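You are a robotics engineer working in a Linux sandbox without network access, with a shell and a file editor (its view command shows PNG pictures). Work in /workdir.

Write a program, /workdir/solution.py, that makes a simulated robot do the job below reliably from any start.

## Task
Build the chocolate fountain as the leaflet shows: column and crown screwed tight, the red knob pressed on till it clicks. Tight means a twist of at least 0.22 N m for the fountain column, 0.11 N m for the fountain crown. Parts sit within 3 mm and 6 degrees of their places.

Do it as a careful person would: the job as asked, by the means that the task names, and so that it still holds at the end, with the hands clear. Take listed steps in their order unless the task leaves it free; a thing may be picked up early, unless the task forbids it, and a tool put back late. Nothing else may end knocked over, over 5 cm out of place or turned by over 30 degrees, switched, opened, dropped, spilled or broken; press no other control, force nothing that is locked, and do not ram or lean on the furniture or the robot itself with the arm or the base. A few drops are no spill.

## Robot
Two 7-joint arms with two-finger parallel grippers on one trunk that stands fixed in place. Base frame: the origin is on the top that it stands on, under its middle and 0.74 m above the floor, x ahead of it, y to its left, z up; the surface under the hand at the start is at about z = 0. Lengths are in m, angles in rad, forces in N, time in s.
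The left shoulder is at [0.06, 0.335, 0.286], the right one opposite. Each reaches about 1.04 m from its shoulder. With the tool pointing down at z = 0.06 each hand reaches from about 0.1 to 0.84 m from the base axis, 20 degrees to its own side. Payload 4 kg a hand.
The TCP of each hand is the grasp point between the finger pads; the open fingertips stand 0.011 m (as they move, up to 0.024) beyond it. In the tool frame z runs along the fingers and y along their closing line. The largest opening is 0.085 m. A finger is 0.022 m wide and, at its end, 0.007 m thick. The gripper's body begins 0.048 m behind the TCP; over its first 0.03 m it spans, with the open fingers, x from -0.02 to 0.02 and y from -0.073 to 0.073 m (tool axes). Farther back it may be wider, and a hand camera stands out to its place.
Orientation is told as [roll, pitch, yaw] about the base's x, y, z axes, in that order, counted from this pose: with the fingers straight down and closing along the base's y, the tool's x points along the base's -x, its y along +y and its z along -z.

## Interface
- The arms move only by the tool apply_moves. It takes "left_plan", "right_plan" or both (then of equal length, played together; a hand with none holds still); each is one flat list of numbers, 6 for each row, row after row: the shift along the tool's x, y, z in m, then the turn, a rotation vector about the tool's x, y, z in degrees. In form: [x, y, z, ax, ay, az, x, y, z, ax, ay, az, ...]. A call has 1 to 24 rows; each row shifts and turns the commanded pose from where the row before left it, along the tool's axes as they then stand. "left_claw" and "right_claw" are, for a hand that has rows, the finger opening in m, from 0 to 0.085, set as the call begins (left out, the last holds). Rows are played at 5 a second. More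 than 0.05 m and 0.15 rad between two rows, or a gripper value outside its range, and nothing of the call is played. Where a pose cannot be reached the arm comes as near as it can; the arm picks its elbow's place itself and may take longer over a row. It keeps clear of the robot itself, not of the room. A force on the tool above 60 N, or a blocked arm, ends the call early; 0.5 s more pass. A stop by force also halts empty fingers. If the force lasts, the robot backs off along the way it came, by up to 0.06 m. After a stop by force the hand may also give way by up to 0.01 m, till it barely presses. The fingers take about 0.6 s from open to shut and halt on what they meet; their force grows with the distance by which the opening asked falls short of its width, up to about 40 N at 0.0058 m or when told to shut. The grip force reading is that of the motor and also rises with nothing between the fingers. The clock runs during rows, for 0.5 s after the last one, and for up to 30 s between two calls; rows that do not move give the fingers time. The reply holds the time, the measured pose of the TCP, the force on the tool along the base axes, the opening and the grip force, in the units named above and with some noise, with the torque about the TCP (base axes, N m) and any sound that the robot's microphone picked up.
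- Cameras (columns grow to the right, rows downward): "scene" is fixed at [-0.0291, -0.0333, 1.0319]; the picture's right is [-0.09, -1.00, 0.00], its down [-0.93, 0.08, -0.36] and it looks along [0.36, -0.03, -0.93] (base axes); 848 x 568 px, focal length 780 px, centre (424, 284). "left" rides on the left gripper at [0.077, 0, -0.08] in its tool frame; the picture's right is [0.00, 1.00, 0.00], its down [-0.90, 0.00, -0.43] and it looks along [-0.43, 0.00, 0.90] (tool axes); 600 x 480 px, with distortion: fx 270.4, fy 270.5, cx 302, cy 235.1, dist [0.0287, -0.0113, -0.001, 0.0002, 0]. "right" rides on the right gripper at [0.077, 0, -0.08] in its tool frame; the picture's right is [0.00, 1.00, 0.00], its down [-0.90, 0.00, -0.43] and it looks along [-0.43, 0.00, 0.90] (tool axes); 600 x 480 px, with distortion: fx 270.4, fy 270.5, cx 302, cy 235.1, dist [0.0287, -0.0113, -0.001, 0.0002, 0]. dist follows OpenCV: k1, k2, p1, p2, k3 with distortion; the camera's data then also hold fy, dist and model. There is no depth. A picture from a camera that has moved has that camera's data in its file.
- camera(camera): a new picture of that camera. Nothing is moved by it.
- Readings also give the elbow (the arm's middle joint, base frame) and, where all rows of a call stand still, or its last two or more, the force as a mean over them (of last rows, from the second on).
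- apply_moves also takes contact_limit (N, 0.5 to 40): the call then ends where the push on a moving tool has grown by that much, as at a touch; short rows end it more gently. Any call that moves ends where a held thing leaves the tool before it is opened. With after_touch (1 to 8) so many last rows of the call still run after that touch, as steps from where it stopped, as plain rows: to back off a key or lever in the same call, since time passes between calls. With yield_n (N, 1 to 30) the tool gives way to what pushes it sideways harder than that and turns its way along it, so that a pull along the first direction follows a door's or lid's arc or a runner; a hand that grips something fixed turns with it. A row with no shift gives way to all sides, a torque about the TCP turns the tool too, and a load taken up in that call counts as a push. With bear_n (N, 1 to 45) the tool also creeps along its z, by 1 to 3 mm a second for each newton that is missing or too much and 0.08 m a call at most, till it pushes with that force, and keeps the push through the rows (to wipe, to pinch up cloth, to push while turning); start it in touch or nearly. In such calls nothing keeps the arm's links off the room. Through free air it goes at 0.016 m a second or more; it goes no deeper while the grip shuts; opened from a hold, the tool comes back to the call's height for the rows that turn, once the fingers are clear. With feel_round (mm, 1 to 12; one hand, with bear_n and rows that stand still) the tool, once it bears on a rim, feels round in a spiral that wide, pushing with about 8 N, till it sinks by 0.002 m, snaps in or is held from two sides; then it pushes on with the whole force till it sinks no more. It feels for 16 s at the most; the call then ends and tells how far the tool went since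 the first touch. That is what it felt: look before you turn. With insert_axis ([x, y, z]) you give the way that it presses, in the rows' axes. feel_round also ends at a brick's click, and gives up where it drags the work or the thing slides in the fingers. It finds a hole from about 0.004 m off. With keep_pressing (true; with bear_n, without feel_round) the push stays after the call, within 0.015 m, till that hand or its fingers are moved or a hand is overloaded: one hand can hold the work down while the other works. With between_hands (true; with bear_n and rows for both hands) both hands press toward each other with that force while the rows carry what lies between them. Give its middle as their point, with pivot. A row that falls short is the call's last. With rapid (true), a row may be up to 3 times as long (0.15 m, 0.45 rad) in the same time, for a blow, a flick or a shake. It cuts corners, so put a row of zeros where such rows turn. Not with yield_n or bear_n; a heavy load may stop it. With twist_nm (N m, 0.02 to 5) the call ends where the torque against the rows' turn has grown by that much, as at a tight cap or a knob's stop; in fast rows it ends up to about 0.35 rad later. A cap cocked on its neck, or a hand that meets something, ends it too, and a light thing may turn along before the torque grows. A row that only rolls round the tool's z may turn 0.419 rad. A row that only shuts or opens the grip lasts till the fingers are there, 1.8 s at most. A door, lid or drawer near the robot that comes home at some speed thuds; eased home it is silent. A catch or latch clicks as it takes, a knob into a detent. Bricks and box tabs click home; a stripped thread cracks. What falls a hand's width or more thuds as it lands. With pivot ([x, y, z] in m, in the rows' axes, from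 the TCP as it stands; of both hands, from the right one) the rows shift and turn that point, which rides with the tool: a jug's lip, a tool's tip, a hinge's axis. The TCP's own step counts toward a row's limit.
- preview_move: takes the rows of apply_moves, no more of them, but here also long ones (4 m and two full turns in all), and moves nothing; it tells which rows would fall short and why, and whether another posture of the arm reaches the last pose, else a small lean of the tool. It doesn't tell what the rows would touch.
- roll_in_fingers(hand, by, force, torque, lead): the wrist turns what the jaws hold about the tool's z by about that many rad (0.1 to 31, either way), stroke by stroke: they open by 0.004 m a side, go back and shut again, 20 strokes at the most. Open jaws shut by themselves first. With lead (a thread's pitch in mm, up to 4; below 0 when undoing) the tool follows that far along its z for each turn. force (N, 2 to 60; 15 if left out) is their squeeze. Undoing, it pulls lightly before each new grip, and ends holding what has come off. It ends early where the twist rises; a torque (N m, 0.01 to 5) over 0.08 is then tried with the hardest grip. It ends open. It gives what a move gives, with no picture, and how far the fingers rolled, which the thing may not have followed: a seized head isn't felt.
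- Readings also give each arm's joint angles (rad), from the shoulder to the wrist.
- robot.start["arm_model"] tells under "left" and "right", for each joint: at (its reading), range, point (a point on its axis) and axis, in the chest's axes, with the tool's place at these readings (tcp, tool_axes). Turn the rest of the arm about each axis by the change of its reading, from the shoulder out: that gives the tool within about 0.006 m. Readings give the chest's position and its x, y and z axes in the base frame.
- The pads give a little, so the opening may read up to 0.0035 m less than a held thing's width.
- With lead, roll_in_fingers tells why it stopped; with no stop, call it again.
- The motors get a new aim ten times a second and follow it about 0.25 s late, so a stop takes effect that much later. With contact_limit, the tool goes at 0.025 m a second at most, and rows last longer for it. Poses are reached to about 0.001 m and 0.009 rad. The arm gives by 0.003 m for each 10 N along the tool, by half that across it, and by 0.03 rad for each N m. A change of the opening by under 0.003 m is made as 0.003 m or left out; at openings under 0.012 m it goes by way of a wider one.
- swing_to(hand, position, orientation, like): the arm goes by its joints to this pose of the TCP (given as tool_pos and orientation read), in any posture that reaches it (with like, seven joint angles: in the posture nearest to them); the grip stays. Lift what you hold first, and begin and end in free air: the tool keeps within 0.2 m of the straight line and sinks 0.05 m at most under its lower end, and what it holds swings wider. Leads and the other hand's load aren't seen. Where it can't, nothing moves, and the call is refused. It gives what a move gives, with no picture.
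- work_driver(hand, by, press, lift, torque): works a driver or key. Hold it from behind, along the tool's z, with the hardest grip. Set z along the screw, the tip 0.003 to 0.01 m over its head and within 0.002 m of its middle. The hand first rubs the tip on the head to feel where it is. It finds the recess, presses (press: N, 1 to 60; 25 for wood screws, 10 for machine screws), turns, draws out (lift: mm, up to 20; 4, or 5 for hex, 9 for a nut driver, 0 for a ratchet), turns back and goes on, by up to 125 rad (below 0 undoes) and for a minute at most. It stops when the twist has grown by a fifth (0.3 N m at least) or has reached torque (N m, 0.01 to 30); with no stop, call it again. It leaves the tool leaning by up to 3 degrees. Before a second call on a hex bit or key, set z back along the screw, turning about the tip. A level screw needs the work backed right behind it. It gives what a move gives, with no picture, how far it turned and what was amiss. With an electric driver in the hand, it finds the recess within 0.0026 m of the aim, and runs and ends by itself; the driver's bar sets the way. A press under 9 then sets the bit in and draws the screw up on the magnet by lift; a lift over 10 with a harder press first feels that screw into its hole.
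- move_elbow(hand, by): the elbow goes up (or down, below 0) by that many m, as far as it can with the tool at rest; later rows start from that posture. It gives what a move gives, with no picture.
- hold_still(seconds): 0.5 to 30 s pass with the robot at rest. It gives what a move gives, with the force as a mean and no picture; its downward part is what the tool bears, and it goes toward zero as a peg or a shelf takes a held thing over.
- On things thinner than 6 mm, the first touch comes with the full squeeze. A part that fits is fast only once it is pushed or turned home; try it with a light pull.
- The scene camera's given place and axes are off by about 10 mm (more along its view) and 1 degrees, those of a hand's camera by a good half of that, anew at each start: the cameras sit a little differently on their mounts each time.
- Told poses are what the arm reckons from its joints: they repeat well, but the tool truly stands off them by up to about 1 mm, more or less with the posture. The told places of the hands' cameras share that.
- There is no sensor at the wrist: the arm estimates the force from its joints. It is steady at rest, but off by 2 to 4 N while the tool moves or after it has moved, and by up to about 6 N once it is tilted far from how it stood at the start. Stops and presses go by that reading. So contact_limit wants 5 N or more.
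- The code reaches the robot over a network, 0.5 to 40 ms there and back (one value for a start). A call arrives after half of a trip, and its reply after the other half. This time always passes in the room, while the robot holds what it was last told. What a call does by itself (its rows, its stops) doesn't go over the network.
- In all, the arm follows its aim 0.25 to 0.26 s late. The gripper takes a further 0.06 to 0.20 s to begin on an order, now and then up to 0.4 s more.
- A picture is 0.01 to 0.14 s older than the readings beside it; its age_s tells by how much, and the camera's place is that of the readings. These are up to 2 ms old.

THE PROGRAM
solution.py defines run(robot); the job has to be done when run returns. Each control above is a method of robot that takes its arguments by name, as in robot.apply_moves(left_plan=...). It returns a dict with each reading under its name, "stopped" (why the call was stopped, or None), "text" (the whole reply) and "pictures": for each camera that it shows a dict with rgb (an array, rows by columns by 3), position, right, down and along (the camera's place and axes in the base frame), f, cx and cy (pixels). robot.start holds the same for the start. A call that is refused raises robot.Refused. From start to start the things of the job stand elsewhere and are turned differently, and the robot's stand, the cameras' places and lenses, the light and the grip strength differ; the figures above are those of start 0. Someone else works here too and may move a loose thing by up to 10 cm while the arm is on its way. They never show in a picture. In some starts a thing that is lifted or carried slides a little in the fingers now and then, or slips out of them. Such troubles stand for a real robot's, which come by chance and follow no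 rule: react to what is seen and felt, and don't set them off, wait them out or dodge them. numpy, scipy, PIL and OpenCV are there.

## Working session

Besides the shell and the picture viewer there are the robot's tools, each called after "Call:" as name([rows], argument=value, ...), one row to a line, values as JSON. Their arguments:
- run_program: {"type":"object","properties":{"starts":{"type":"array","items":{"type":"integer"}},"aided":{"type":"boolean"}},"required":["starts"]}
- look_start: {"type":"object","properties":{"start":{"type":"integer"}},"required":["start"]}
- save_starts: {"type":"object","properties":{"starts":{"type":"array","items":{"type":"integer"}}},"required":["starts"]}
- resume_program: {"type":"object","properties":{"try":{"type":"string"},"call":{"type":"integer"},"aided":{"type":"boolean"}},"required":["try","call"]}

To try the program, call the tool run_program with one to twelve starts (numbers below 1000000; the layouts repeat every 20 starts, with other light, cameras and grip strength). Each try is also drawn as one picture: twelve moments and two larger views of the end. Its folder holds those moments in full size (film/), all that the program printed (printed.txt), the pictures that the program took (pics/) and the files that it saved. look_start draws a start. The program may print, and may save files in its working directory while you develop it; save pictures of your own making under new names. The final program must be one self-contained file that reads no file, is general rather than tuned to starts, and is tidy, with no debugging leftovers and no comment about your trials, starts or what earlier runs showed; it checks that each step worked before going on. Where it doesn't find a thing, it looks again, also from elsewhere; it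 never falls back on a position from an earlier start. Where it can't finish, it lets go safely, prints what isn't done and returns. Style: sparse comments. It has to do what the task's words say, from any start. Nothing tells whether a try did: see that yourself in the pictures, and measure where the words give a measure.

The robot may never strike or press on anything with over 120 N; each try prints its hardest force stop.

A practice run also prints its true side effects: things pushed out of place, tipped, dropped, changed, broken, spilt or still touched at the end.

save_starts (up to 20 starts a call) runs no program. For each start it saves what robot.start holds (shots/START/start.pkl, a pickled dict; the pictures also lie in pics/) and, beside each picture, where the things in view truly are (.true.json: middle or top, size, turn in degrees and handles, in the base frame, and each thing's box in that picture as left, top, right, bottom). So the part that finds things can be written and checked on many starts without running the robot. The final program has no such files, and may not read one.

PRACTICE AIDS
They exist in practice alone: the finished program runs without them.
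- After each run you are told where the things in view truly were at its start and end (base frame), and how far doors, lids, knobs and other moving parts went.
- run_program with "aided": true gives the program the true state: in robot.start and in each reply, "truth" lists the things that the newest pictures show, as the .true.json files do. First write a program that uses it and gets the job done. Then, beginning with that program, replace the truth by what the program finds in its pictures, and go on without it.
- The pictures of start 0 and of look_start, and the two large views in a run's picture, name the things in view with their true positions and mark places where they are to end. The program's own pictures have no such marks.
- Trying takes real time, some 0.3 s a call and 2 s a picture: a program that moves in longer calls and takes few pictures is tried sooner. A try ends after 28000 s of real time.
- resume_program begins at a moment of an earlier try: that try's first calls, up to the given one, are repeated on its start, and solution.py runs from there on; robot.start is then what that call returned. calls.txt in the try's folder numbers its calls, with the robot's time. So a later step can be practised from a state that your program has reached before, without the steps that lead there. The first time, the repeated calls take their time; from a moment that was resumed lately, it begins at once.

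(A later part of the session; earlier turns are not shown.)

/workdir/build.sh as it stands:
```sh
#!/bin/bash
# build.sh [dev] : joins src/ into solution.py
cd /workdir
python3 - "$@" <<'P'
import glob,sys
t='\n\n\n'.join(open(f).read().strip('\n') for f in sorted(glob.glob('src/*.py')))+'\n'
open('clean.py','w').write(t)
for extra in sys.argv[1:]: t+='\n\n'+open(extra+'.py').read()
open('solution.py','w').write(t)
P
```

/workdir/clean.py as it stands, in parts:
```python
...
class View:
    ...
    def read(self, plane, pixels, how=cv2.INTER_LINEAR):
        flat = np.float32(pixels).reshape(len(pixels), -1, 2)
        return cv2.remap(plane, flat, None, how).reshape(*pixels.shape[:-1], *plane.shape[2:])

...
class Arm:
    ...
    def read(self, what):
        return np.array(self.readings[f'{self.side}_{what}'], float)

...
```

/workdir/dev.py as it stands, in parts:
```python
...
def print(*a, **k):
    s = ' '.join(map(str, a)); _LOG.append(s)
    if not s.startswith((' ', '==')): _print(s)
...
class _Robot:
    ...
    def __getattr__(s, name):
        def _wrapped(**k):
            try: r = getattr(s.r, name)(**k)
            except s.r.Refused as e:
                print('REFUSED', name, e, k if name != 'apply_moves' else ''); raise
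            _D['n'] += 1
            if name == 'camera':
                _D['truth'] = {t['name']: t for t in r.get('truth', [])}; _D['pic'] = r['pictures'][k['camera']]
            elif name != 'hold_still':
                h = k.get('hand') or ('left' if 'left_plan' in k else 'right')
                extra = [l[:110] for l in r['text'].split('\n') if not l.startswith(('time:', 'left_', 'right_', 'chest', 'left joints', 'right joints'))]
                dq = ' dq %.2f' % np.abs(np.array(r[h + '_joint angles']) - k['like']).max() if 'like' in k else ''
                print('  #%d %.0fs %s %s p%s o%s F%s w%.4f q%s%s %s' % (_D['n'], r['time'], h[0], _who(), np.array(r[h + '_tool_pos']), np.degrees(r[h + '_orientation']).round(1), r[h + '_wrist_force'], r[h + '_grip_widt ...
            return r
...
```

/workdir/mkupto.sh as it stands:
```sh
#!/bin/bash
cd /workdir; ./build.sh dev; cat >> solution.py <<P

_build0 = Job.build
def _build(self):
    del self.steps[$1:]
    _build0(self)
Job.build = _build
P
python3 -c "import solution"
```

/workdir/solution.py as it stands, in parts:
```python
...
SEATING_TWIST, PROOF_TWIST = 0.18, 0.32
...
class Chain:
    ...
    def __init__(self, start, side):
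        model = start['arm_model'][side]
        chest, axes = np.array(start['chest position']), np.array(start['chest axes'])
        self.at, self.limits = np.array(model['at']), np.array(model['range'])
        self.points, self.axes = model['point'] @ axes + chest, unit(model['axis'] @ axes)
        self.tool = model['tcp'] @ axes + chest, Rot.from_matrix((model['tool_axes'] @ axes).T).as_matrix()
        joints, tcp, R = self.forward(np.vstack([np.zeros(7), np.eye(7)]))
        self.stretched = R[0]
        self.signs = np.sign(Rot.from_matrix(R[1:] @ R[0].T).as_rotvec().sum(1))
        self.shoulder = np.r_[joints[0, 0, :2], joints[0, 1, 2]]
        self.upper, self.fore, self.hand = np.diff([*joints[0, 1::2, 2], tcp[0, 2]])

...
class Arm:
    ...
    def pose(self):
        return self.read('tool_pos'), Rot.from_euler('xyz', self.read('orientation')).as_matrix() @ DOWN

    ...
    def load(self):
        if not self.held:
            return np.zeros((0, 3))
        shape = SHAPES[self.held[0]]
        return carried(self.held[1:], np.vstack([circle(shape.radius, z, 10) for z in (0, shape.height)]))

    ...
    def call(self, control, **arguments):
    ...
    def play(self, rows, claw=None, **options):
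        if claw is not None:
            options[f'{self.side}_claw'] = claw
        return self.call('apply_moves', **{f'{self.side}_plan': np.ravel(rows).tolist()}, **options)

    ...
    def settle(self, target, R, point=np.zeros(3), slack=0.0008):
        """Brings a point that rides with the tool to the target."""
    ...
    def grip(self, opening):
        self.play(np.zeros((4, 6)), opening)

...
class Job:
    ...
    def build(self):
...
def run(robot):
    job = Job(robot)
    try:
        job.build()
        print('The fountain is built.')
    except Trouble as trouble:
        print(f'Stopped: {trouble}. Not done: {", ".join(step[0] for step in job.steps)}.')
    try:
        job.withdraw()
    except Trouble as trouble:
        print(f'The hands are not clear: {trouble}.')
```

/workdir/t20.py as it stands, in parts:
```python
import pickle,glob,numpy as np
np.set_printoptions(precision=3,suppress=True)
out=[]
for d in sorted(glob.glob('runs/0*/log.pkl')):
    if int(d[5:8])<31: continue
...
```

View /workdir/runs/047_start200/film.png

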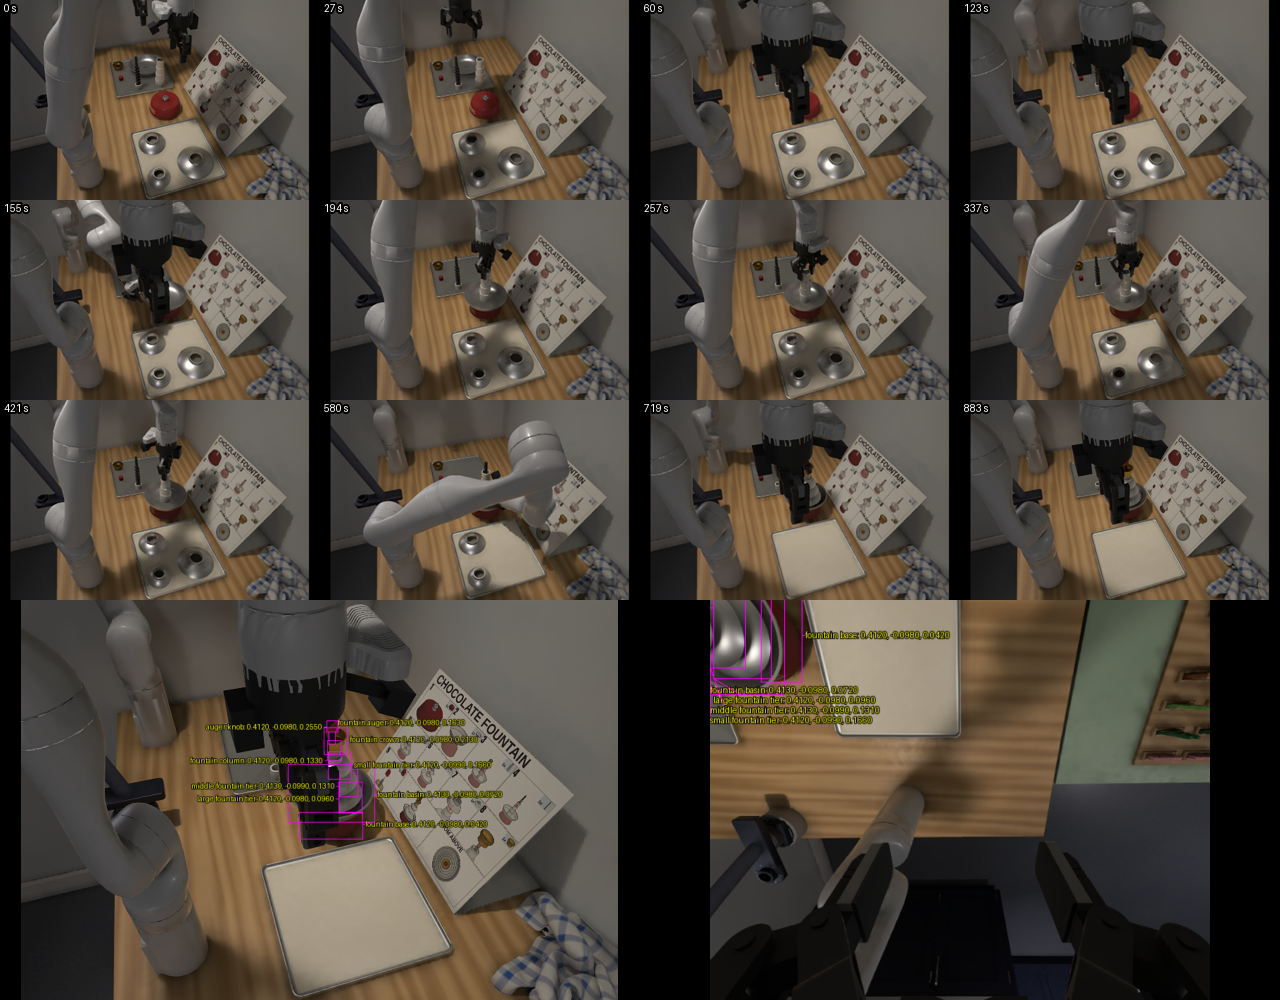

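```bash
cd /workdir && python3 - <<'E'
t=open('dev.py').read()
if "T%s" not in t:
    t=t.replace("F%s w%.4f q%s%s %s' % (","F%s T%s w%.4f g%s q%s%s %s' % (").replace("r[h + '_wrist_force'], r[h + '_grip_width'],","r[h + '_wrist_force'], r[h + '_ft_torque'], r[h + '_grip_width'], r[h + '_grasp_force'],")
    open('dev.py','w').write(t)
E
./mkupto.sh 4; grep -h "TWIST" runs/041_start*/log.txt | grep -v over | awk '{print $2, $0}' | cut -c1-90 | head -60
```

```text
column      TWIST column [-97 -171] 0.29 [-97 -171]
column      TWIST column [-97 -171] 0.35 [-97 -171]
column      TWIST column [-89 -127] 0.42 [-89 -127]
column      TWIST column [-76 -128] 0.41 [-76 -128]
column      TWIST column [-95 -155] 0.32 [-95 -157]
column      TWIST column [-90 -128] 0.32 [-92 -130]
column      TWIST column [-91 -129] 0.29 [-91 -129]
column      TWIST column [-91 -129] 0.59 [-91 -129]
column      TWIST column [-99 -172] 0.65 [-100 -172]
column      TWIST column [-106 -132] 0.40 [-107 -133]
```

Call:
run_program(starts=[200], aided=true)

```text
start 200: the program ran to its end; ended at 284 s after 127 calls; force stops 0; side effects: none; picture: runs/048_start200/film.png
truly, at the start (base frame, m): fountain base middle [0.412, -0.098, 0.042], turned -91.0 degrees; fountain basin middle [0.404, 0.218, 0.021], turned -92.0 degrees; fountain auger middle [0.329, 0.07, 0.097], turned -92.0 degrees; large fountain tier middle [0.432, -0.391, 0.02], turned -91.0 degrees; middle fountain tier middle [0.303, -0.265, 0.02], turned -91.0 degrees; small fountain tier middle [0.287, -0.41, 0.02], turned -91.0 degrees; fountain column middle [0.439, 0.066, 0.079], turned -92.0 degrees; fountain crown middle [0.263, 0.262, 0.019], turned -92.0 degrees; auger knob middle [0.259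, 0.162, 0.016], turned -92.0 degrees; leaflet middle [0.644, -0.198, 0.133], turned -89.0 degrees; basin tray middle [0.363, 0.174, 0.017], turned -92.0 degrees; tier tray middle [0.372, -0.336, 0.006], turned -91.0 degrees
truly, at the end (base frame, m): fountain base middle [0.412, -0.099, 0.042], turned -91.0 degrees; fountain basin middle [0.413, -0.098, 0.072], turned 57.0 degrees; fountain auger middle [0.329, 0.07, 0.097], turned -92.0 degrees; large fountain tier middle [0.432, -0.391, 0.02], turned -91.0 degrees; middle fountain tier middle [0.303, -0.265, 0.02], turned -91.0 degrees; small fountain tier middle [0.287, -0.41, 0.02], turned -91.0 degrees; fountain column middle [0.412, -0.099, 0.133], turned -175.0 degrees; fountain crown middle [0.263, 0.262, 0.019], turned -92.0 degrees; auger knob middle [0.259, 0.162, 0.016], turned -92.0 degrees
The fountain is built.
calls 127 looks 26 cpu 43
```

```bash
cd /workdir && awk '/== screw column/{f=1} f' runs/048_start200/log.txt | cut -c1-420
```

```text
== screw column cpu 42
  #99 201s r swing<swing<travel p[ 0.4119 -0.0974  0.2546] o[   0.3    0.2 -120. ] F[-0.2, -0.7, 0.6] T[0.09, 0.08, 0.04] w0.0600 g0.1 q[ 0.6  0.3  0.   1.7 -0.   1.2  0.5] dq 0.02 
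  #100 207s r swing<swing<travel p[ 0.412  -0.0954  0.258 ] o[  0.   -0.1 -15.2] F[0.7, 0.0, -0.3] T[-0.04, 0.08, -0.08] w0.0600 g0.1 q[ 0.6  0.3 -0.   1.6  0.   1.2  2.3] dq 0.02 
     fit v[24] locate<come_over stack3: 0.77 [ 0.4125 -0.0973 -0.0004] ax[-0.002 -0.002] err [ 0.4  0.6 -0.9] tilt 0
     TWIST over column [-91 -167]
     fit v[24] on_fountain<top_of column: 0.73 [ 0.4119 -0.0975  0.064 ] ax[-0.001 -0.001] err [-0.2  0.4 -0.5] tilt 0
  #104 209s r go<settle<screw p[ 0.4108 -0.098   0.2572] o[  0.    0.  -15.2] F[0.9, 0.8, -0.4] T[-0.16, 0.27, -0.06] w0.0600 g0.1 q[ 0.6  0.3 -0.   1.6  0.   1.2  2.3] 
  #105 212s r go<screw<_build p[ 0.4123 -0.0981  0.2094] o[  0.   -0.1 -15.2] F[0.3, -0.1, 1.0] T[-0.06, 0.1, 0.12] w0.0600 g0.1 q[ 0.6  0.4 -0.   1.7  0.   1.   2.3] 
  #106 222s r screw<_build<run p[ 0.412  -0.0979  0.2078] o[  0.   -0.1 116. ] F[-0.3, -0.2, 0.0] T[-0.04, 0.08, -0.08] w0.0512 g0.0 q[ 0.9  0.4  0.4  1.8 -0.2  1.  -1.5] >> ['fingers rolled: 3.997', 'strokes: 2']
  #107 226s r screw<_build<run p[ 0.4122 -0.0982  0.2075] o[  0.    0.1 -25.3] F[0.3, 0.1, 1.0] T[0.05, 0.11, -0.09] w0.0600 g0.0 q[-0.1  0.6 -1.1  1.7  0.6  1.2  1.6] 
  #108 227s r go<settle<screw p[ 0.412  -0.0976  0.2076] o[  0.1   0.  -15.3] F[0.0, -0.2, 0.0] T[-0.09, 0.03, 0.08] w0.0600 g0.0 q[-0.1  0.6 -1.1  1.7  0.6  1.2  1.7] 
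  #109 237s r screw<_build<run p[ 0.4118 -0.0987  0.2067] o[  0.    0.1 115.4] F[-0.5, -0.8, -0.1] T[0.11, -0.05, -0.05] w0.0512 g0.1 q[ 0.6  0.4  0.   1.7 -0.   1.  -1.7] >> ['fingers rolled: 3.997', 'strokes: 2']
  #110 241s r screw<_build<run p[ 0.4116 -0.0981  0.2059] o[ -0.2   0.  -16.5] F[0.9, -1.7, -0.6] T[0.22, 0.22, 0.02] w0.0604 g0.1 q[-0.2  0.7 -1.2  1.7  0.7  1.2  1.6] 
  #111 242s r go<settle<screw p[ 0.4124 -0.0975  0.2057] o[  0.3  -0.1 -15. ] F[-0.4, -0.9, 0.7] T[0.0, 0.07, 0.02] w0.0604 g0.0 q[-0.2  0.7 -1.2  1.7  0.7  1.2  1.7] 
  #112 252s r screw<_build<run p[ 0.4119 -0.0984  0.2044] o[  0.    0.  115.7] F[-0.8, -1.0, -0.2] T[0.06, -0.06, -0.09] w0.0512 g0.1 q[ 0.6  0.4  0.   1.7 -0.   1.  -1.7] >> ['fingers rolled: 3.997', 'strokes: 2']
  #113 256s r screw<_build<run p[ 0.4119 -0.0978  0.2037] o[  0.2  -0.2 -15.8] F[-0.2, -0.9, -0.7] T[-0.01, -0.13, -0.01] w0.0604 g0.0 q[-0.2  0.7 -1.2  1.7  0.7  1.2  1.6] 
  #114 256s r go<settle<screw p[ 0.4119 -0.0978  0.2037] o[  0.2  -0.1 -15.3] F[-0.2, -0.4, -1.1] T[0.0, -0.11, -0.03] w0.0604 g0.1 q[-0.2  0.7 -1.2  1.7  0.7  1.2  1.6] 
  #115 270s r screw<_build<run p[ 0.4112 -0.0983  0.203 ] o[  0.1   0.3 -28.2] F[0.3, -0.7, 0.6] T[0.0, 0.03, 0.01] w0.0508 g0.2 q[-0.1  0.6 -1.1  1.7  0.6  1.2  1.5] >> ['fingers rolled: 0.559', 'strokes: 2', 'stopped: the twist at the wrist rose to the torque asked for']
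  #117 272s r grip<twist_borne<_twist p[ 0.4112 -0.0983  0.203 ] o[  0.1   0.3 -28.3] F[0.6, 0.1, 0.7] T[-0.32, 0.12, -0.09] w0.0332 g34.9 q[-0.1  0.6 -1.1  1.7  0.6  1.2  1.5] 
  #118 273s r twist_borne<_twist<screw p[ 0.4112 -0.0983  0.203 ] o[  0.    0.2 -28.4] F[0.2, -1.0, 2.4] T[-0.28, 0.17, 0.16] w0.0332 g34.9 q[-0.1  0.6 -1.1  1.7  0.6  1.2  1.5] 
  #119 274s r twist_borne<_twist<screw p[ 0.4111 -0.0982  0.203 ] o[  0.    0.2 -28.7] F[0.2, -0.5, 0.2] T[0.07, 0.0, 0.45] w0.0332 g34.5 q[-0.1  0.6 -1.1  1.7  0.6  1.2  1.5] 
  #120 276s r grip<twist_borne<_twist p[ 0.4112 -0.0982  0.203 ] o[  0.    0.2 -29.2] F[-0.2, -0.5, 0.3] T[-0.02, 0.0, 0.11] w0.0420 g0.0 q[-0.1  0.6 -1.1  1.7  0.6  1.2  1.5] 
     TWIST column [-91 -175] 0.34 [-91 -175]
  #122 278s r grip<screw<_build p[ 0.4111 -0.0982  0.2029] o[  0.    0.2 -29.2] F[-0.2, -0.5, 0.4] T[-0.01, 0.0, 0.11] w0.0600 g0.0 q[-0.1  0.6 -1.1  1.7  0.6  1.2  1.5] 
  #123 279s r go<screw<_build p[ 0.411  -0.0976  0.2584] o[  0.1   0.2 -29.2] F[-0.5, 0.4, -0.8] T[-0.06, -0.06, -0.14] w0.0600 g0.0 q[-0.2  0.6 -1.2  1.6  0.6  1.3  1.5] 
     fit v[25] on_fountain<top_of column: 0.79 [ 0.412  -0.098   0.0584] ax[-0.002  0.001] err [-0.2  1.1 -0.1] tilt 0
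The fountain is built.
  #126 282s r swing<swing<park p[ 0.3998 -0.3607  0.3391] o[  -4.2  -11.9 -104.7] F[0.7, 0.4, -0.9] T[-0.03, 0.22, -0.16] w0.0600 g0.0 q[-0.4  0.2 -0.6  1.6  0.3  1.5  1.1] dq 0.02 
  #127 284s r swing<swing<park p[ 0.2509 -0.4788  0.4501] o[   0.     0.1 -179.9] F[-0.3, -1.4, -1.5] T[0.3, 0.0, -0.1] w0.0600 g0.0 q[-0.7 -0.2 -0.   1.5 -0.   1.8  0.7] dq 0.04 
calls 127 looks 26 cpu 43
```

```bash
cd /workdir && ./build.sh && cat >> solution.py <<'E'

def run(robot):
    np.set_printoptions(precision=4, suppress=True, linewidth=200)
    job = Job(robot)
    arm = job.arm = job.cell.arms[1]
    def show(tag):
        print(tag, arm.read('tool_pos'), np.degrees(arm.read('orientation')).round(2), 'F', arm.read('wrist_force'), 'T', arm.read('ft_torque'), 'w', arm.opening, 'g', arm.read('grasp_force'), arm.joints)
    def yaws():
        print([(x['name'], x['yaw'], x['centre']) for x in robot.camera(camera='left')['truth'] if x['name'] in ('fountain base', 'fountain column')])
    print(robot.start['text'][-300:])
    show('start'); yaws()
    for k in range(2):
        arm.grip(0.0); show('grip')
        for i in range(10):
            arm.play([[0, 0, 0, 0, 0, 0.6]] + [[0] * 6] * 3); show(i)
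        arm.grip(0.042); show('open'); yaws()
E
python3 - <<'E'
t=open('/workdir/solution.py').read()
t=t.replace("    job = Job(robot)\n    arm = job.arm","    import pickle\n    if 'arm_model' not in robot.start: robot.start['arm_model'] = ARM\n    job = Job(robot)\n    arm = job.arm")
import pickle,glob
s=pickle.load(open('/workdir/shots/0/start.pkl','rb')) if glob.glob('/workdir/shots/0/start.pkl') else pickle.load(open(sorted(glob.glob('/workdir/shots/*/start.pkl'))[0],'rb'))
t+="\nARM = %r\n"%s['arm_model']
open('/workdir/solution.py','w').write(t)
E
python3 -c "import solution"
```

```text
(no output)
```

Call:
resume_program(try="047_start200", call=118, aided=true)

```text
start 200: the program ran to its end; ended at 320 s after 27 calls; force stops 0; side effects: none; picture: runs/049_start200/film.png
truly, at the start (base frame, m): fountain base middle [0.412, -0.098, 0.042], turned -91.0 degrees; fountain basin middle [0.404, 0.218, 0.021], turned -92.0 degrees; fountain auger middle [0.329, 0.07, 0.097], turned -92.0 degrees; large fountain tier middle [0.432, -0.391, 0.02], turned -91.0 degrees; middle fountain tier middle [0.303, -0.265, 0.02], turned -91.0 degrees; small fountain tier middle [0.287, -0.41, 0.02], turned -91.0 degrees; fountain column middle [0.439, 0.066, 0.079], turned -92.0 degrees; fountain crown middle [0.263, 0.262, 0.019], turned -92.0 degrees; auger knob middle [0.259, 0.162, 0.016], turned -92.0 degrees; leaflet middle [0.644, -0.198, 0.133], turned -89.0 degrees; basin tray middle [0.363, 0.174, 0.017], turned -92.0 degrees; tier tray middle [0.372, -0.336, 0.006], turned -91.0 degrees
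truly, at the end (base frame, m): fountain base middle [0.412, -0.099, 0.042], turned -93.0 degrees; fountain basin middle [0.413, -0.098, 0.072], turned 55.0 degrees; fountain auger middle [0.329, 0.07, 0.097], turned -92.0 degrees; large fountain tier middle [0.432, -0.391, 0.02], turned -91.0 degrees; middle fountain tier middle [0.303, -0.265, 0.02], turned -91.0 degrees; small fountain tier middle [0.287, -0.41, 0.02], turned -91.0 degrees; fountain column middle [0.412, -0.099, 0.133], turned -172.0 degrees; fountain crown middle [0.263, 0.262, 0.019], turned -92.0 degrees; auger knob middle [0.259, 0.162, 0.016], turned -92.0 degrees; leaflet middle [0.644, -0.198, 0.133], turned -89.0 degrees; tier tray middle [0.372, -0.336, 0.006], turned -91.0 degrees; basin tray middle [0.363, 0.174, 0.017], turned -92.0 degrees
-0.03 ]
8 [0.2501 0.3089 0.4493] [  0.11  -0.23 174.98] F [-1.1 -0.7  0.9] T [ 0.32 -0.13  0.11] w 0.0 g 25.4 [ 0.122 -0.276  0.012  1.628  0.002  1.794 -0.023]
9 [0.2501 0.3089 0.4493] [  0.06  -0.17 174.24] F [-0.4 -0.8  1.1] T [0.29 0.07 0.09] w 0.0 g 25.3 [ 0.126 -0.276  0.016  1.628  0.002  1.794 -0.009]
open [0.2501 0.3088 0.4492] [  0.06  -0.17 174.24] F [-0.4 -0.8  0.9] T [0.29 0.06 0.1 ] w 0.0424 g 0.0 [ 0.126 -0.276  0.016  1.628  0.002  1.792 -0.009]
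[('fountain base', -93.0, [0.412, -0.099, 0.042]), ('fountain column', -172.0, [0.412, -0.099, 0.133])]
grip [0.25   0.3088 0.4493] [  0.06  -0.17 174.24] F [-0.9 -0.7  1.2] T [0.3  0.08 0.03] w 0.0 g 27.5 [ 0.126 -0.278  0.016  1.628  0.002  1.792 -0.009]
0 [0.25   0.3088 0.4492] [  0.11  -0.23 173.72] F [-0.7 -0.6  0.9] T [0.26 0.1  0.  ] w 0.0 g 26.9 [ 0.127 -0.278  0.016  1.628  0.002  1.792 -0.002]
1 [0.2499 0.3088 0.4498] [  0.11  -0.23 173.21] F [-0.5 -1.3  1.1] T [ 0.25  0.09 -0.03] w 0.0 g 27.0 [ 0.131 -0.278  0.017  1.627  0.003  1.794  0.007]
2 [0.2499 0.3088 0.4497] [  0.11  -0.23 172.29] F [-0.4 -1.   0.9] T [0.19 0.13 0.01] w 0.0 g 27.7 [ 0.134 -0.278  0.019  1.627  0.003  1.794  0.019]
3 [0.2499 0.3087 0.4497] [  0.11  -0.23 171.83] F [-0.7 -0.7  0.8] T [ 0.17  0.09 -0.03] w 0.0 g 26.9 [ 0.136 -0.278  0.021  1.627  0.003  1.794  0.028]
4 [0.2499 0.3087 0.4497] [  0.11  -0.23 171.31] F [-0.6 -0.5  0.7] T [ 0.17  0.04 -0.05] w 0.0 g 26.9 [ 0.138 -0.278  0.023  1.627  0.003  1.794  0.037]
5 [0.2499 0.3087 0.4496] [  0.11  -0.17 170.8 ] F [-1.  -0.6  0.9] T [ 0.18  0.   -0.05] w 0.0 g 27.6 [ 0.14  -0.278  0.023  1.627  0.005  1.794  0.044]
6 [0.2499 0.3087 0.4496] [  0.11  -0.17 170.  ] F [-1.  -0.6  0.9] T [ 0.16  0.01 -0.02] w 0.0 g 26.9 [ 0.143 -0.278  0.024  1.628  0.005  1.794  0.058]
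7 [0.2499 0.3087 0.4495] [  0.11  -0.23 169.54] F [-1.  -0.6  0.7] T [ 0.26 -0.03  0.05] w 0.0 g 27.1 [ 0.145 -0.278  0.026  1.628  0.005  1.794  0.065]
8 [0.2499 0.3087 0.4495] [  0.11  -0.17 169.02] F [-0.8 -0.9  0.9] T [0.28 0.07 0.13] w 0.0 g 27.3 [ 0.148 -0.278  0.028  1.628  0.005  1.794  0.073]
9 [0.2499 0.3087 0.4495] [  0.11  -0.23 168.22] F [-0.8 -0.3  1.2] T [0.16 0.03 0.18] w 0.0 g 26.8 [ 0.152 -0.278  0.03   1.628  0.007  1.794  0.086]
open [0.2499 0.3087 0.4494] [  0.11  -0.23 168.22] F [-0.6 -0.2  1.1] T [0.14 0.06 0.18] w 0.0424 g 0.1 [ 0.15  -0.278  0.03   1.628  0.007  1.794  0.086]
[('fountain base', -93.0, [0.412, -0.099, 0.042]), ('fountain column', -172.0, [0.412, -0.099, 0.133])]
```

```bash
cd /workdir && sed -i "s/job.cell.arms\[1\]/job.cell.arms[0]/; s/robot.camera(camera='left')\['truth'\]/robot.camera(camera='right')['truth']/; s/print(robot.start\['text'\]\[-300:\])/print([l for l in robot.start['text'].split(chr(10)) if not l.startswith(('left','right','chest'))])/" solution.py && python3 -c "import solution"
```

```text
(no output)
```

Call:
resume_program(try="047_start200", call=118, aided=true)

```text
start 200: the program ran to its end; ended at 319 s after 27 calls; force stops 0; side effects: none; picture: runs/050_start200/film.png
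truly, at the start (base frame, m): fountain base middle [0.412, -0.098, 0.042], turned -91.0 degrees; fountain basin middle [0.404, 0.218, 0.021], turned -92.0 degrees; fountain auger middle [0.329, 0.07, 0.097], turned -92.0 degrees; large fountain tier middle [0.432, -0.391, 0.02], turned -91.0 degrees; middle fountain tier middle [0.303, -0.265, 0.02], turned -91.0 degrees; small fountain tier middle [0.287, -0.41, 0.02], turned -91.0 degrees; fountain column middle [0.439, 0.066, 0.079], turned -92.0 degrees; fountain crown middle [0.263, 0.262, 0.019], turned -92.0 degrees; auger knob middle [0.259, 0.162, 0.016], turned -92.0 degrees; leaflet middle [0.644, -0.198, 0.133], turned -89.0 degrees; basin tray middle [0.363, 0.174, 0.017], turned -92.0 degrees; tier tray middle [0.372, -0.336, 0.006], turned -91.0 degrees
truly, at the end (base frame, m): fountain base middle [0.412, -0.098, 0.042], turned -94.0 degrees; fountain basin middle [0.413, -0.098, 0.072], turned 55.0 degrees; fountain auger middle [0.329, 0.07, 0.097], turned -92.0 degrees; large fountain tier middle [0.432, -0.391, 0.02], turned -91.0 degrees; middle fountain tier middle [0.303, -0.265, 0.02], turned -91.0 degrees; small fountain tier middle [0.287, -0.41, 0.02], turned -91.0 degrees; fountain column middle [0.412, -0.098, 0.134], turned -117.0 degrees; fountain crown middle [0.263, 0.262, 0.019], turned -92.0 degrees; auger knob middle [0.259, 0.162, 0.016], turned -92.0 degrees; leaflet middle [0.644, -0.198, 0.133], turned -89.0 degrees; tier tray middle [0.372, -0.336, 0.006], turned -91.0 degrees; basin tray middle [0.363, 0.174, 0.017], turned -92.0 degrees
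36 g 34.8 [-0.031  0.534 -0.911  1.731  0.468  1.101  0.866]
9 [ 0.412  -0.0979  0.2031] [  0.29   0.23 -72.31] F [ 1.2  1.9 -0.6] T [ 0.04  0.17 -0.06] w 0.0336 g 34.8 [-0.03   0.534 -0.908  1.731  0.464  1.101  0.855]
open [ 0.4116 -0.0987  0.2029] [  0.29   0.17 -72.82] F [-0.1 -0.4  0. ] T [-0.04  0.11 -0.07] w 0.042 g 0.1 [-0.031  0.531 -0.906  1.735  0.463  1.098  0.85 ]
[('fountain base', -94.0, [0.412, -0.098, 0.042]), ('fountain column', -112.0, [0.412, -0.098, 0.134])]
grip [ 0.4125 -0.0986  0.2033] [  0.29  -0.11 -72.82] F [-1.  -1.3  0. ] T [ 0.15 -0.04 -0.09] w 0.0336 g 34.5 [-0.024  0.532 -0.902  1.73   0.466  1.105  0.845]
0 [ 0.4125 -0.0987  0.2033] [  0.17   0.11 -73.22] F [-0.9 -1.7 -0.1] T [ 0.03 -0.1  -0.13] w 0.0336 g 35.3 [-0.026  0.532 -0.901  1.73   0.463  1.103  0.843]
1 [ 0.4125 -0.0987  0.2033] [  0.23   0.11 -73.68] F [-0.9 -1.8  0.6] T [ 0.14  0.08 -0.07] w 0.0336 g 34.9 [-0.024  0.531 -0.899  1.73   0.461  1.101  0.836]
2 [ 0.4125 -0.0987  0.2033] [  0.17   0.11 -74.2 ] F [-0.4 -1.6  0.1] T [ 0.12  0.06 -0.18] w 0.0336 g 34.8 [-0.024  0.531 -0.897  1.73   0.459  1.101  0.827]
3 [ 0.4125 -0.0987  0.2033] [  0.17   0.11 -74.71] F [-0.6 -1.3  0.4] T [ 0.1   0.   -0.11] w 0.0336 g 35.2 [-0.023  0.529 -0.894  1.73   0.457  1.101  0.82 ]
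4 [ 0.4125 -0.0987  0.2032] [  0.23   0.11 -75.57] F [-0.7 -0.9  1.1] T [ 0.14  0.1  -0.15] w 0.0336 g 34.3 [-0.021  0.527 -0.89   1.73   0.454  1.1    0.808]
5 [ 0.4125 -0.0987  0.2032] [  0.17   0.11 -76.09] F [-1.  -0.9  0.7] T [ 0.06  0.03 -0.16] w 0.0336 g 35.1 [-0.019  0.527 -0.887  1.731  0.452  1.1    0.801]
6 [ 0.4125 -0.0987  0.2032] [  0.23   0.11 -76.6 ] F [-1.4 -1.1  0.9] T [ 0.07 -0.01 -0.1 ] w 0.0336 g 34.8 [-0.017  0.525 -0.885  1.731  0.452  1.098  0.794]
7 [ 0.4125 -0.0987  0.2032] [  0.17   0.11 -77.41] F [-1.4 -0.9  0.5] T [ 0.05 -0.14 -0.13] w 0.0336 g 34.8 [-0.016  0.524 -0.881  1.731  0.449  1.098  0.782]
8 [ 0.4125 -0.0987  0.2032] [  0.17   0.11 -77.92] F [-1.5 -0.6  0.3] T [ 0.03 -0.16 -0.14] w 0.0336 g 34.9 [-0.014  0.524 -0.878  1.731  0.447  1.096  0.775]
9 [ 0.4125 -0.0987  0.2032] [  0.17   0.11 -78.38] F [-1.1 -0.9 -0.5] T [ 0.07 -0.08 -0.02] w 0.0336 g 34.7 [-0.012  0.522 -0.876  1.731  0.445  1.096  0.768]
open [ 0.4125 -0.0987  0.2032] [  0.17   0.11 -78.38] F [-1.  -0.9 -0.3] T [ 0.08 -0.05 -0.03] w 0.042 g 0.0 [-0.012  0.522 -0.876  1.731  0.445  1.096  0.768]
[('fountain base', -94.0, [0.412, -0.098, 0.042]), ('fountain column', -117.0, [0.412, -0.098, 0.134])]
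```

```bash
cd /workdir && cat runs/050_start200/printed.txt
```

```text
['time: 286.6', 'fingers rolled: 1.71', 'strokes: 4', 'stopped: the twist at the wrist rose to the torque asked for']
start [ 0.4123 -0.0988  0.2035] [  0.11   0.11 -66.63] F [ 0.9 -1.2 -0.8] T [ 0.09  0.27 -0.15] w 0.0512 g 0.2 [-0.044  0.546 -0.935  1.728  0.483  1.115  0.939]
[('fountain base', -93.0, [0.412, -0.099, 0.042]), ('fountain column', -172.0, [0.412, -0.099, 0.133])]
grip [ 0.4122 -0.0989  0.2035] [  0.11   0.11 -66.63] F [ 0.8 -1.1 -0.7] T [ 0.09  0.28 -0.18] w 0.0336 g 34.9 [-0.044  0.546 -0.935  1.728  0.483  1.115  0.939]
0 [ 0.4122 -0.0989  0.2035] [  0.06   0.11 -67.09] F [ 0.8 -1.1 -0.6] T [ 0.08  0.27 -0.05] w 0.0336 g 35.1 [-0.044  0.545 -0.932  1.728  0.482  1.114  0.932]
1 [ 0.4122 -0.0989  0.2035] [  0.11   0.11 -67.61] F [ 0.5 -0.1 -0.6] T [ 0.15 -0.04 -0.16] w 0.0336 g 34.8 [-0.042  0.543 -0.93   1.728  0.48   1.114  0.925]
2 [ 0.4122 -0.0988  0.2035] [  0.11   0.11 -68.3 ] F [ 0.2 -1.3  1.3] T [-0.05  0.29  0.08] w 0.0336 g 34.7 [-0.04   0.543 -0.927  1.728  0.476  1.112  0.915]
3 [ 0.412  -0.0979  0.2031] [  0.4    0.4  -68.81] F [-1.1  0.5 -0.6] T [ 0.29 -0.07 -0.05] w 0.0336 g 34.5 [-0.042  0.539 -0.925  1.735  0.475  1.101  0.908]
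4 [ 0.412  -0.0979  0.2031] [  0.4    0.29 -69.27] F [-2.3  1.1 -0.7] T [ 0.3  -0.16 -0.02] w 0.0336 g 34.5 [-0.04   0.538 -0.923  1.733  0.473  1.101  0.901]
5 [ 0.412  -0.0979  0.2031] [  0.29   0.29 -70.02] F [-2.1  0.8 -0.9] T [ 0.38 -0.13 -0.03] w 0.0336 g 34.5 [-0.037  0.538 -0.918  1.733  0.471  1.103  0.89 ]
6 [ 0.412  -0.0979  0.2031] [  0.29   0.29 -70.59] F [-1.2  1.5 -1.1] T [0.19 0.02 0.02] w 0.0336 g 34.5 [-0.035  0.536 -0.915  1.731  0.469  1.101  0.88 ]
7 [ 0.412  -0.0978  0.2031] [  0.29   0.17 -71.22] F [ 0.5  1.1 -1.2] T [ 0.4  -0.03 -0.1 ] w 0.0336 g 34.9 [-0.031  0.536 -0.913  1.731  0.469  1.103  0.871]
8 [ 0.412  -0.0979  0.2031] [  0.29   0.17 -71.62] F [-1.   1.6 -0.7] T [ 0.11  0.1  -0.11] w 0.0336 g 34.8 [-0.031  0.534 -0.911  1.731  0.468  1.101  0.866]
9 [ 0.412  -0.0979  0.2031] [  0.29   0.23 -72.31] F [ 1.2  1.9 -0.6] T [ 0.04  0.17 -0.06] w 0.0336 g 34.8 [-0.03   0.534 -0.908  1.731  0.464  1.101  0.855]
open [ 0.4116 -0.0987  0.2029] [  0.29   0.17 -72.82] F [-0.1 -0.4  0. ] T [-0.04  0.11 -0.07] w 0.042 g 0.1 [-0.031  0.531 -0.906  1.735  0.463  1.098  0.85 ]
[('fountain base', -94.0, [0.412, -0.098, 0.042]), ('fountain column', -112.0, [0.412, -0.098, 0.134])]
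grip [ 0.4125 -0.0986  0.2033] [  0.29  -0.11 -72.82] F [-1.  -1.3  0. ] T [ 0.15 -0.04 -0.09] w 0.0336 g 34.5 [-0.024  0.532 -0.902  1.73   0.466  1.105  0.845]
0 [ 0.4125 -0.0987  0.2033] [  0.17   0.11 -73.22] F [-0.9 -1.7 -0.1] T [ 0.03 -0.1  -0.13] w 0.0336 g 35.3 [-0.026  0.532 -0.901  1.73   0.463  1.103  0.843]
1 [ 0.4125 -0.0987  0.2033] [  0.23   0.11 -73.68] F [-0.9 -1.8  0.6] T [ 0.14  0.08 -0.07] w 0.0336 g 34.9 [-0.024  0.531 -0.899  1.73   0.461  1.101  0.836]
2 [ 0.4125 -0.0987  0.2033] [  0.17   0.11 -74.2 ] F [-0.4 -1.6  0.1] T [ 0.12  0.06 -0.18] w 0.0336 g 34.8 [-0.024  0.531 -0.897  1.73   0.459  1.101  0.827]
3 [ 0.4125 -0.0987  0.2033] [  0.17   0.11 -74.71] F [-0.6 -1.3  0.4] T [ 0.1   0.   -0.11] w 0.0336 g 35.2 [-0.023  0.529 -0.894  1.73   0.457  1.101  0.82 ]
4 [ 0.4125 -0.0987  0.2032] [  0.23   0.11 -75.57] F [-0.7 -0.9  1.1] T [ 0.14  0.1  -0.15] w 0.0336 g 34.3 [-0.021  0.527 -0.89   1.73   0.454  1.1    0.808]
5 [ 0.4125 -0.0987  0.2032] [  0.17   0.11 -76.09] F [-1.  -0.9  0.7] T [ 0.06  0.03 -0.16] w 0.0336 g 35.1 [-0.019  0.527 -0.887  1.731  0.452  1.1    0.801]
6 [ 0.4125 -0.0987  0.2032] [  0.23   0.11 -76.6 ] F [-1.4 -1.1  0.9] T [ 0.07 -0.01 -0.1 ] w 0.0336 g 34.8 [-0.017  0.525 -0.885  1.731  0.452  1.098  0.794]
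7 [ 0.4125 -0.0987  0.2032] [  0.17   0.11 -77.41] F [-1.4 -0.9  0.5] T [ 0.05 -0.14 -0.13] w 0.0336 g 34.8 [-0.016  0.524 -0.881  1.731  0.449  1.098  0.782]
8 [ 0.4125 -0.0987  0.2032] [  0.17   0.11 -77.92] F [-1.5 -0.6  0.3] T [ 0.03 -0.16 -0.14] w 0.0336 g 34.9 [-0.014  0.524 -0.878  1.731  0.447  1.096  0.775]
9 [ 0.4125 -0.0987  0.2032] [  0.17   0.11 -78.38] F [-1.1 -0.9 -0.5] T [ 0.07 -0.08 -0.02] w 0.0336 g 34.7 [-0.012  0.522 -0.876  1.731  0.445  1.096  0.768]
open [ 0.4125 -0.0987  0.2032] [  0.17   0.11 -78.38] F [-1.  -0.9 -0.3] T [ 0.08 -0.05 -0.03] w 0.042 g 0.0 [-0.012  0.522 -0.876  1.731  0.445  1.096  0.768]
[('fountain base', -94.0, [0.412, -0.098, 0.042]), ('fountain column', -117.0, [0.412, -0.098, 0.134])]
```

```bash
cd /workdir && python3 - <<'E'
t=open('solution.py').read()
i=t.rindex('def run(robot):'); j=t.rindex('ARM = ')
t=t[:i]+'''def run(robot):
    np.set_printoptions(precision=4, suppress=True, linewidth=200)
    if 'arm_model' not in robot.start: robot.start['arm_model'] = ARM
    job = Job(robot)
    arm = job.arm = job.cell.arms[0]
    def show(tag):
        tr = {x['name']: x for x in robot.camera(camera='right')['truth']}
        print(tag, arm.read('tool_pos'), np.degrees(arm.read('orientation')).round(2), 'F', arm.read('wrist_force'), 'T', arm.read('ft_torque'), 'w', arm.opening, [(tr[n]['yaw'], tr[n]['tilt'], tr[n]['centre']) for n in ('fountain base', 'fountain column')], job.cell.sounds)
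    show('start')
    arm.call('hold_still', seconds=2); show('still')
    arm.grip(0.0); show('grip')
    for i in range(8):
        arm.play([[0, 0, 0, 0, 0, 0.6]] + [[0] * 6] * 3); show(i)
    arm.grip(0.042); show('open')
    arm.call('hold_still', seconds=2); show('still')

'''+t[j:]
open('solution.py','w').write(t)
E
python3 -c "import solution"
```

```text
(no output)
```

Call:
resume_program(try="047_start200", call=118, aided=true)

```text
start 200: the program ran to its end; ended at 306 s after 25 calls; force stops 0; side effects: none; picture: runs/051_start200/film.png
truly, at the start (base frame, m): fountain base middle [0.412, -0.098, 0.042], turned -91.0 degrees; fountain basin middle [0.404, 0.218, 0.021], turned -92.0 degrees; fountain auger middle [0.329, 0.07, 0.097], turned -92.0 degrees; large fountain tier middle [0.432, -0.391, 0.02], turned -91.0 degrees; middle fountain tier middle [0.303, -0.265, 0.02], turned -91.0 degrees; small fountain tier middle [0.287, -0.41, 0.02], turned -91.0 degrees; fountain column middle [0.439, 0.066, 0.079], turned -92.0 degrees; fountain crown middle [0.263, 0.262, 0.019], turned -92.0 degrees; auger knob middle [0.259, 0.162, 0.016], turned -92.0 degrees; leaflet middle [0.644, -0.198, 0.133], turned -89.0 degrees; basin tray middle [0.363, 0.174, 0.017], turned -92.0 degrees; tier tray middle [0.372, -0.336, 0.006], turned -91.0 degrees
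truly, at the end (base frame, m): fountain base middle [0.413, -0.098, 0.042], turned -94.0 degrees; fountain basin middle [0.413, -0.098, 0.072], turned 55.0 degrees; fountain auger middle [0.329, 0.07, 0.097], turned -92.0 degrees; large fountain tier middle [0.432, -0.391, 0.02], turned -91.0 degrees; middle fountain tier middle [0.303, -0.265, 0.02], turned -91.0 degrees; small fountain tier middle [0.287, -0.41, 0.02], turned -91.0 degrees; fountain column middle [0.413, -0.098, 0.134], turned -115.0 degrees; fountain crown middle [0.263, 0.262, 0.019], turned -92.0 degrees; auger knob middle [0.259, 0.162, 0.016], turned -92.0 degrees; leaflet middle [0.644, -0.198, 0.133], turned -89.0 degrees; tier tray middle [0.372, -0.336, 0.006], turned -91.0 degrees; basin tray middle [0.363, 0.174, 0.017], turned -92.0 degrees
start [ 0.4123 -0.0988  0.2035] [  0.11   0.11 -66.63] F [ 0.9 -1.2 -0.8] T [ 0.09  0.27 -0.15] w 0.0512 [(-93.0, 0, [0.412, -0.099, 0.042]), (-172.0, 0, [0.412, -0.099, 0.133])] []
still [ 0.4123 -0.0988  0.2035] [  0.11   0.11 -66.63] F [ 1.  -1.2 -0.9] T [ 0.08  0.27 -0.16] w 0.0512 [(-93.0, 0, [0.412, -0.099, 0.042]), (-172.0, 0, [0.412, -0.099, 0.133])] []
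grip [ 0.4122 -0.0989  0.2035] [  0.11   0.11 -66.63] F [ 0.8 -1.3 -0.5] T [ 0.11  0.3  -0.13] w 0.0336 [(-93.0, 0, [0.412, -0.099, 0.042]), (-172.0, 0, [0.412, -0.099, 0.133])] []
0 [ 0.4122 -0.0989  0.2035] [  0.11   0.11 -67.09] F [ 0.7 -1.3 -0.5] T [ 0.12  0.28 -0.01] w 0.0336 [(-93.0, 0, [0.412, -0.099, 0.042]), (-173.0, 0, [0.412, -0.099, 0.133])] []
1 [ 0.4122 -0.0989  0.2035] [  0.11   0.11 -67.61] F [ 0.7 -2.5  1.7] T [ 0.1   0.49 -0.07] w 0.0336 [(-93.0, 0, [0.412, -0.099, 0.042]), (-173.0, 0, [0.412, -0.099, 0.133])] []
2 [ 0.4122 -0.0989  0.2035] [  0.11   0.11 -68.3 ] F [ 0.7 -1.7  0.2] T [0.03 0.4  0.01] w 0.0336 [(-93.0, 0, [0.412, -0.099, 0.042]), (-174.0, 0, [0.412, -0.099, 0.133])] []
3 [ 0.4122 -0.0978  0.2035] [  0.17   0.17 -68.81] F [-0.5  0.5 -0.4] T [ 0.34 -0.08 -0.08] w 0.034 [(-94.0, 0, [0.413, -0.098, 0.042]), (-113.0, 0, [0.413, -0.098, 0.134])] []
4 [ 0.4122 -0.0978  0.2035] [  0.17   0.17 -69.33] F [ 0.5  1.2 -0.7] T [ 0.16 -0.14  0.04] w 0.034 [(-94.0, 0, [0.413, -0.098, 0.042]), (-113.0, 0, [0.413, -0.098, 0.134])] []
5 [ 0.4122 -0.0978  0.2035] [  0.23   0.29 -70.07] F [ 0.5  1.2 -1.1] T [ 0.25 -0.14 -0.07] w 0.034 [(-94.0, 0, [0.413, -0.098, 0.042]), (-114.0, 0, [0.413, -0.098, 0.134])] []
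6 [ 0.4122 -0.0978  0.2035] [  0.17   0.29 -70.47] F [ 0.3  1.2 -1.1] T [ 0.21 -0.17  0.  ] w 0.034 [(-94.0, 0, [0.413, -0.098, 0.042]), (-114.0, 0, [0.413, -0.098, 0.134])] []
7 [ 0.4123 -0.0978  0.2035] [  0.23   0.29 -71.33] F [ 0.4  1.7 -1.4] T [ 0.03 -0.13  0.07] w 0.034 [(-94.0, 0, [0.413, -0.098, 0.042]), (-115.0, 0, [0.413, -0.098, 0.134])] []
open [ 0.4119 -0.0987  0.2037] [  0.23   0.29 -71.33] F [ 0.2  0.  -0.7] T [-0.04  0.06  0.01] w 0.0424 [(-94.0, 0, [0.413, -0.098, 0.042]), (-115.0, 0, [0.413, -0.098, 0.134])] []
still [ 0.4119 -0.0987  0.2037] [  0.23   0.29 -71.33] F [ 0.2 -0.1 -0.7] T [-0.03  0.06  0.02] w 0.0424 [(-94.0, 0, [0.413, -0.098, 0.042]), (-115.0, 0, [0.413, -0.098, 0.134])] []
```

```bash
cd /workdir && cat runs/051_start200/printed.txt
```

```text
start [ 0.4123 -0.0988  0.2035] [  0.11   0.11 -66.63] F [ 0.9 -1.2 -0.8] T [ 0.09  0.27 -0.15] w 0.0512 [(-93.0, 0, [0.412, -0.099, 0.042]), (-172.0, 0, [0.412, -0.099, 0.133])] []
still [ 0.4123 -0.0988  0.2035] [  0.11   0.11 -66.63] F [ 1.  -1.2 -0.9] T [ 0.08  0.27 -0.16] w 0.0512 [(-93.0, 0, [0.412, -0.099, 0.042]), (-172.0, 0, [0.412, -0.099, 0.133])] []
grip [ 0.4122 -0.0989  0.2035] [  0.11   0.11 -66.63] F [ 0.8 -1.3 -0.5] T [ 0.11  0.3  -0.13] w 0.0336 [(-93.0, 0, [0.412, -0.099, 0.042]), (-172.0, 0, [0.412, -0.099, 0.133])] []
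0 [ 0.4122 -0.0989  0.2035] [  0.11   0.11 -67.09] F [ 0.7 -1.3 -0.5] T [ 0.12  0.28 -0.01] w 0.0336 [(-93.0, 0, [0.412, -0.099, 0.042]), (-173.0, 0, [0.412, -0.099, 0.133])] []
1 [ 0.4122 -0.0989  0.2035] [  0.11   0.11 -67.61] F [ 0.7 -2.5  1.7] T [ 0.1   0.49 -0.07] w 0.0336 [(-93.0, 0, [0.412, -0.099, 0.042]), (-173.0, 0, [0.412, -0.099, 0.133])] []
2 [ 0.4122 -0.0989  0.2035] [  0.11   0.11 -68.3 ] F [ 0.7 -1.7  0.2] T [0.03 0.4  0.01] w 0.0336 [(-93.0, 0, [0.412, -0.099, 0.042]), (-174.0, 0, [0.412, -0.099, 0.133])] []
3 [ 0.4122 -0.0978  0.2035] [  0.17   0.17 -68.81] F [-0.5  0.5 -0.4] T [ 0.34 -0.08 -0.08] w 0.034 [(-94.0, 0, [0.413, -0.098, 0.042]), (-113.0, 0, [0.413, -0.098, 0.134])] []
4 [ 0.4122 -0.0978  0.2035] [  0.17   0.17 -69.33] F [ 0.5  1.2 -0.7] T [ 0.16 -0.14  0.04] w 0.034 [(-94.0, 0, [0.413, -0.098, 0.042]), (-113.0, 0, [0.413, -0.098, 0.134])] []
5 [ 0.4122 -0.0978  0.2035] [  0.23   0.29 -70.07] F [ 0.5  1.2 -1.1] T [ 0.25 -0.14 -0.07] w 0.034 [(-94.0, 0, [0.413, -0.098, 0.042]), (-114.0, 0, [0.413, -0.098, 0.134])] []
6 [ 0.4122 -0.0978  0.2035] [  0.17   0.29 -70.47] F [ 0.3  1.2 -1.1] T [ 0.21 -0.17  0.  ] w 0.034 [(-94.0, 0, [0.413, -0.098, 0.042]), (-114.0, 0, [0.413, -0.098, 0.134])] []
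7 [ 0.4123 -0.0978  0.2035] [  0.23   0.29 -71.33] F [ 0.4  1.7 -1.4] T [ 0.03 -0.13  0.07] w 0.034 [(-94.0, 0, [0.413, -0.098, 0.042]), (-115.0, 0, [0.413, -0.098, 0.134])] []
open [ 0.4119 -0.0987  0.2037] [  0.23   0.29 -71.33] F [ 0.2  0.  -0.7] T [-0.04  0.06  0.01] w 0.0424 [(-94.0, 0, [0.413, -0.098, 0.042]), (-115.0, 0, [0.413, -0.098, 0.134])] []
still [ 0.4119 -0.0987  0.2037] [  0.23   0.29 -71.33] F [ 0.2 -0.1 -0.7] T [-0.03  0.06  0.02] w 0.0424 [(-94.0, 0, [0.413, -0.098, 0.042]), (-115.0, 0, [0.413, -0.098, 0.134])] []
```

```bash
cd /workdir && cat > kick.py <<'E'
def run(robot):
    np.set_printoptions(precision=4, suppress=True, linewidth=200)
    if 'arm_model' not in robot.start: robot.start['arm_model'] = ARM
    job = Job(robot)
    arm = job.arm = job.cell.arms[SIDE]
    def rel():
        tr = {x['name']: x for x in robot.camera(camera=arm.side)['truth']}
        return '%d/%d' % (tr['fountain base']['yaw'], (tr['fountain column']['yaw'] - tr['fountain base']['yaw'] + 180) % 360 - 180)
    p0, R0 = arm.pose
    def proof(claw, step=0.6):
        arm.grip(claw)
        g = arm.read('grasp_force')
        slack = loaded = arm.read('ft_torque')[2]; seq = []
        for _ in range(10):
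            arm.play([[0, 0, 0, 0, 0, step]] + [[0] * 6] * 3)
            loaded = arm.read('ft_torque')[2]; seq.append(round(float(loaded - slack), 2))
            if loaded - slack > PROOF_TWIST + 0.04: break
        arm.grip(0.042)
        return 'g%.0f %s fall %.2f' % (g, seq, loaded - arm.read('ft_torque')[2])
    for cycle, (claw, shift) in enumerate(VARIANTS):
        if cycle:
            arm.grip(0.05); arm.settle(p0 + np.array(shift) / 1000, R0, slack=0.0003)
            arm.grip(0.032); arm.play([[0, 0, 0, 0, 0, -8]] * 4); arm.grip(0.05)
            r = arm.call('roll_in_fingers', hand=arm.side, by=3.0, force=25, torque=SEATING_TWIST, lead=3)
            s = 'rolled %.2f/%d' % (r['fingers rolled'], r['strokes'])
        else: s = ''
        a = rel(); out = proof(claw)
        print(claw, shift, s, a, out, rel(), arm.pose[0])
E
cat > mkkick.sh <<'E'
#!/bin/bash
cd /workdir; ./build.sh; cat kick.py >> solution.py; echo "SIDE=${2:-0}; VARIANTS = $1" >> solution.py
python3 - <<'P'
import pickle,glob
s=pickle.load(open(sorted(glob.glob('/workdir/shots/*/start.pkl'))[0],'rb'))
open('/workdir/solution.py','a').write("\nARM = %r\n"%s['arm_model'])
P
python3 -c "import solution"
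E
chmod +x mkkick.sh; ./mkkick.sh "[(0.0,(0,0,0))]*6+[(0.031,(0,0,0))]*6"
```

```text
(no output)
```

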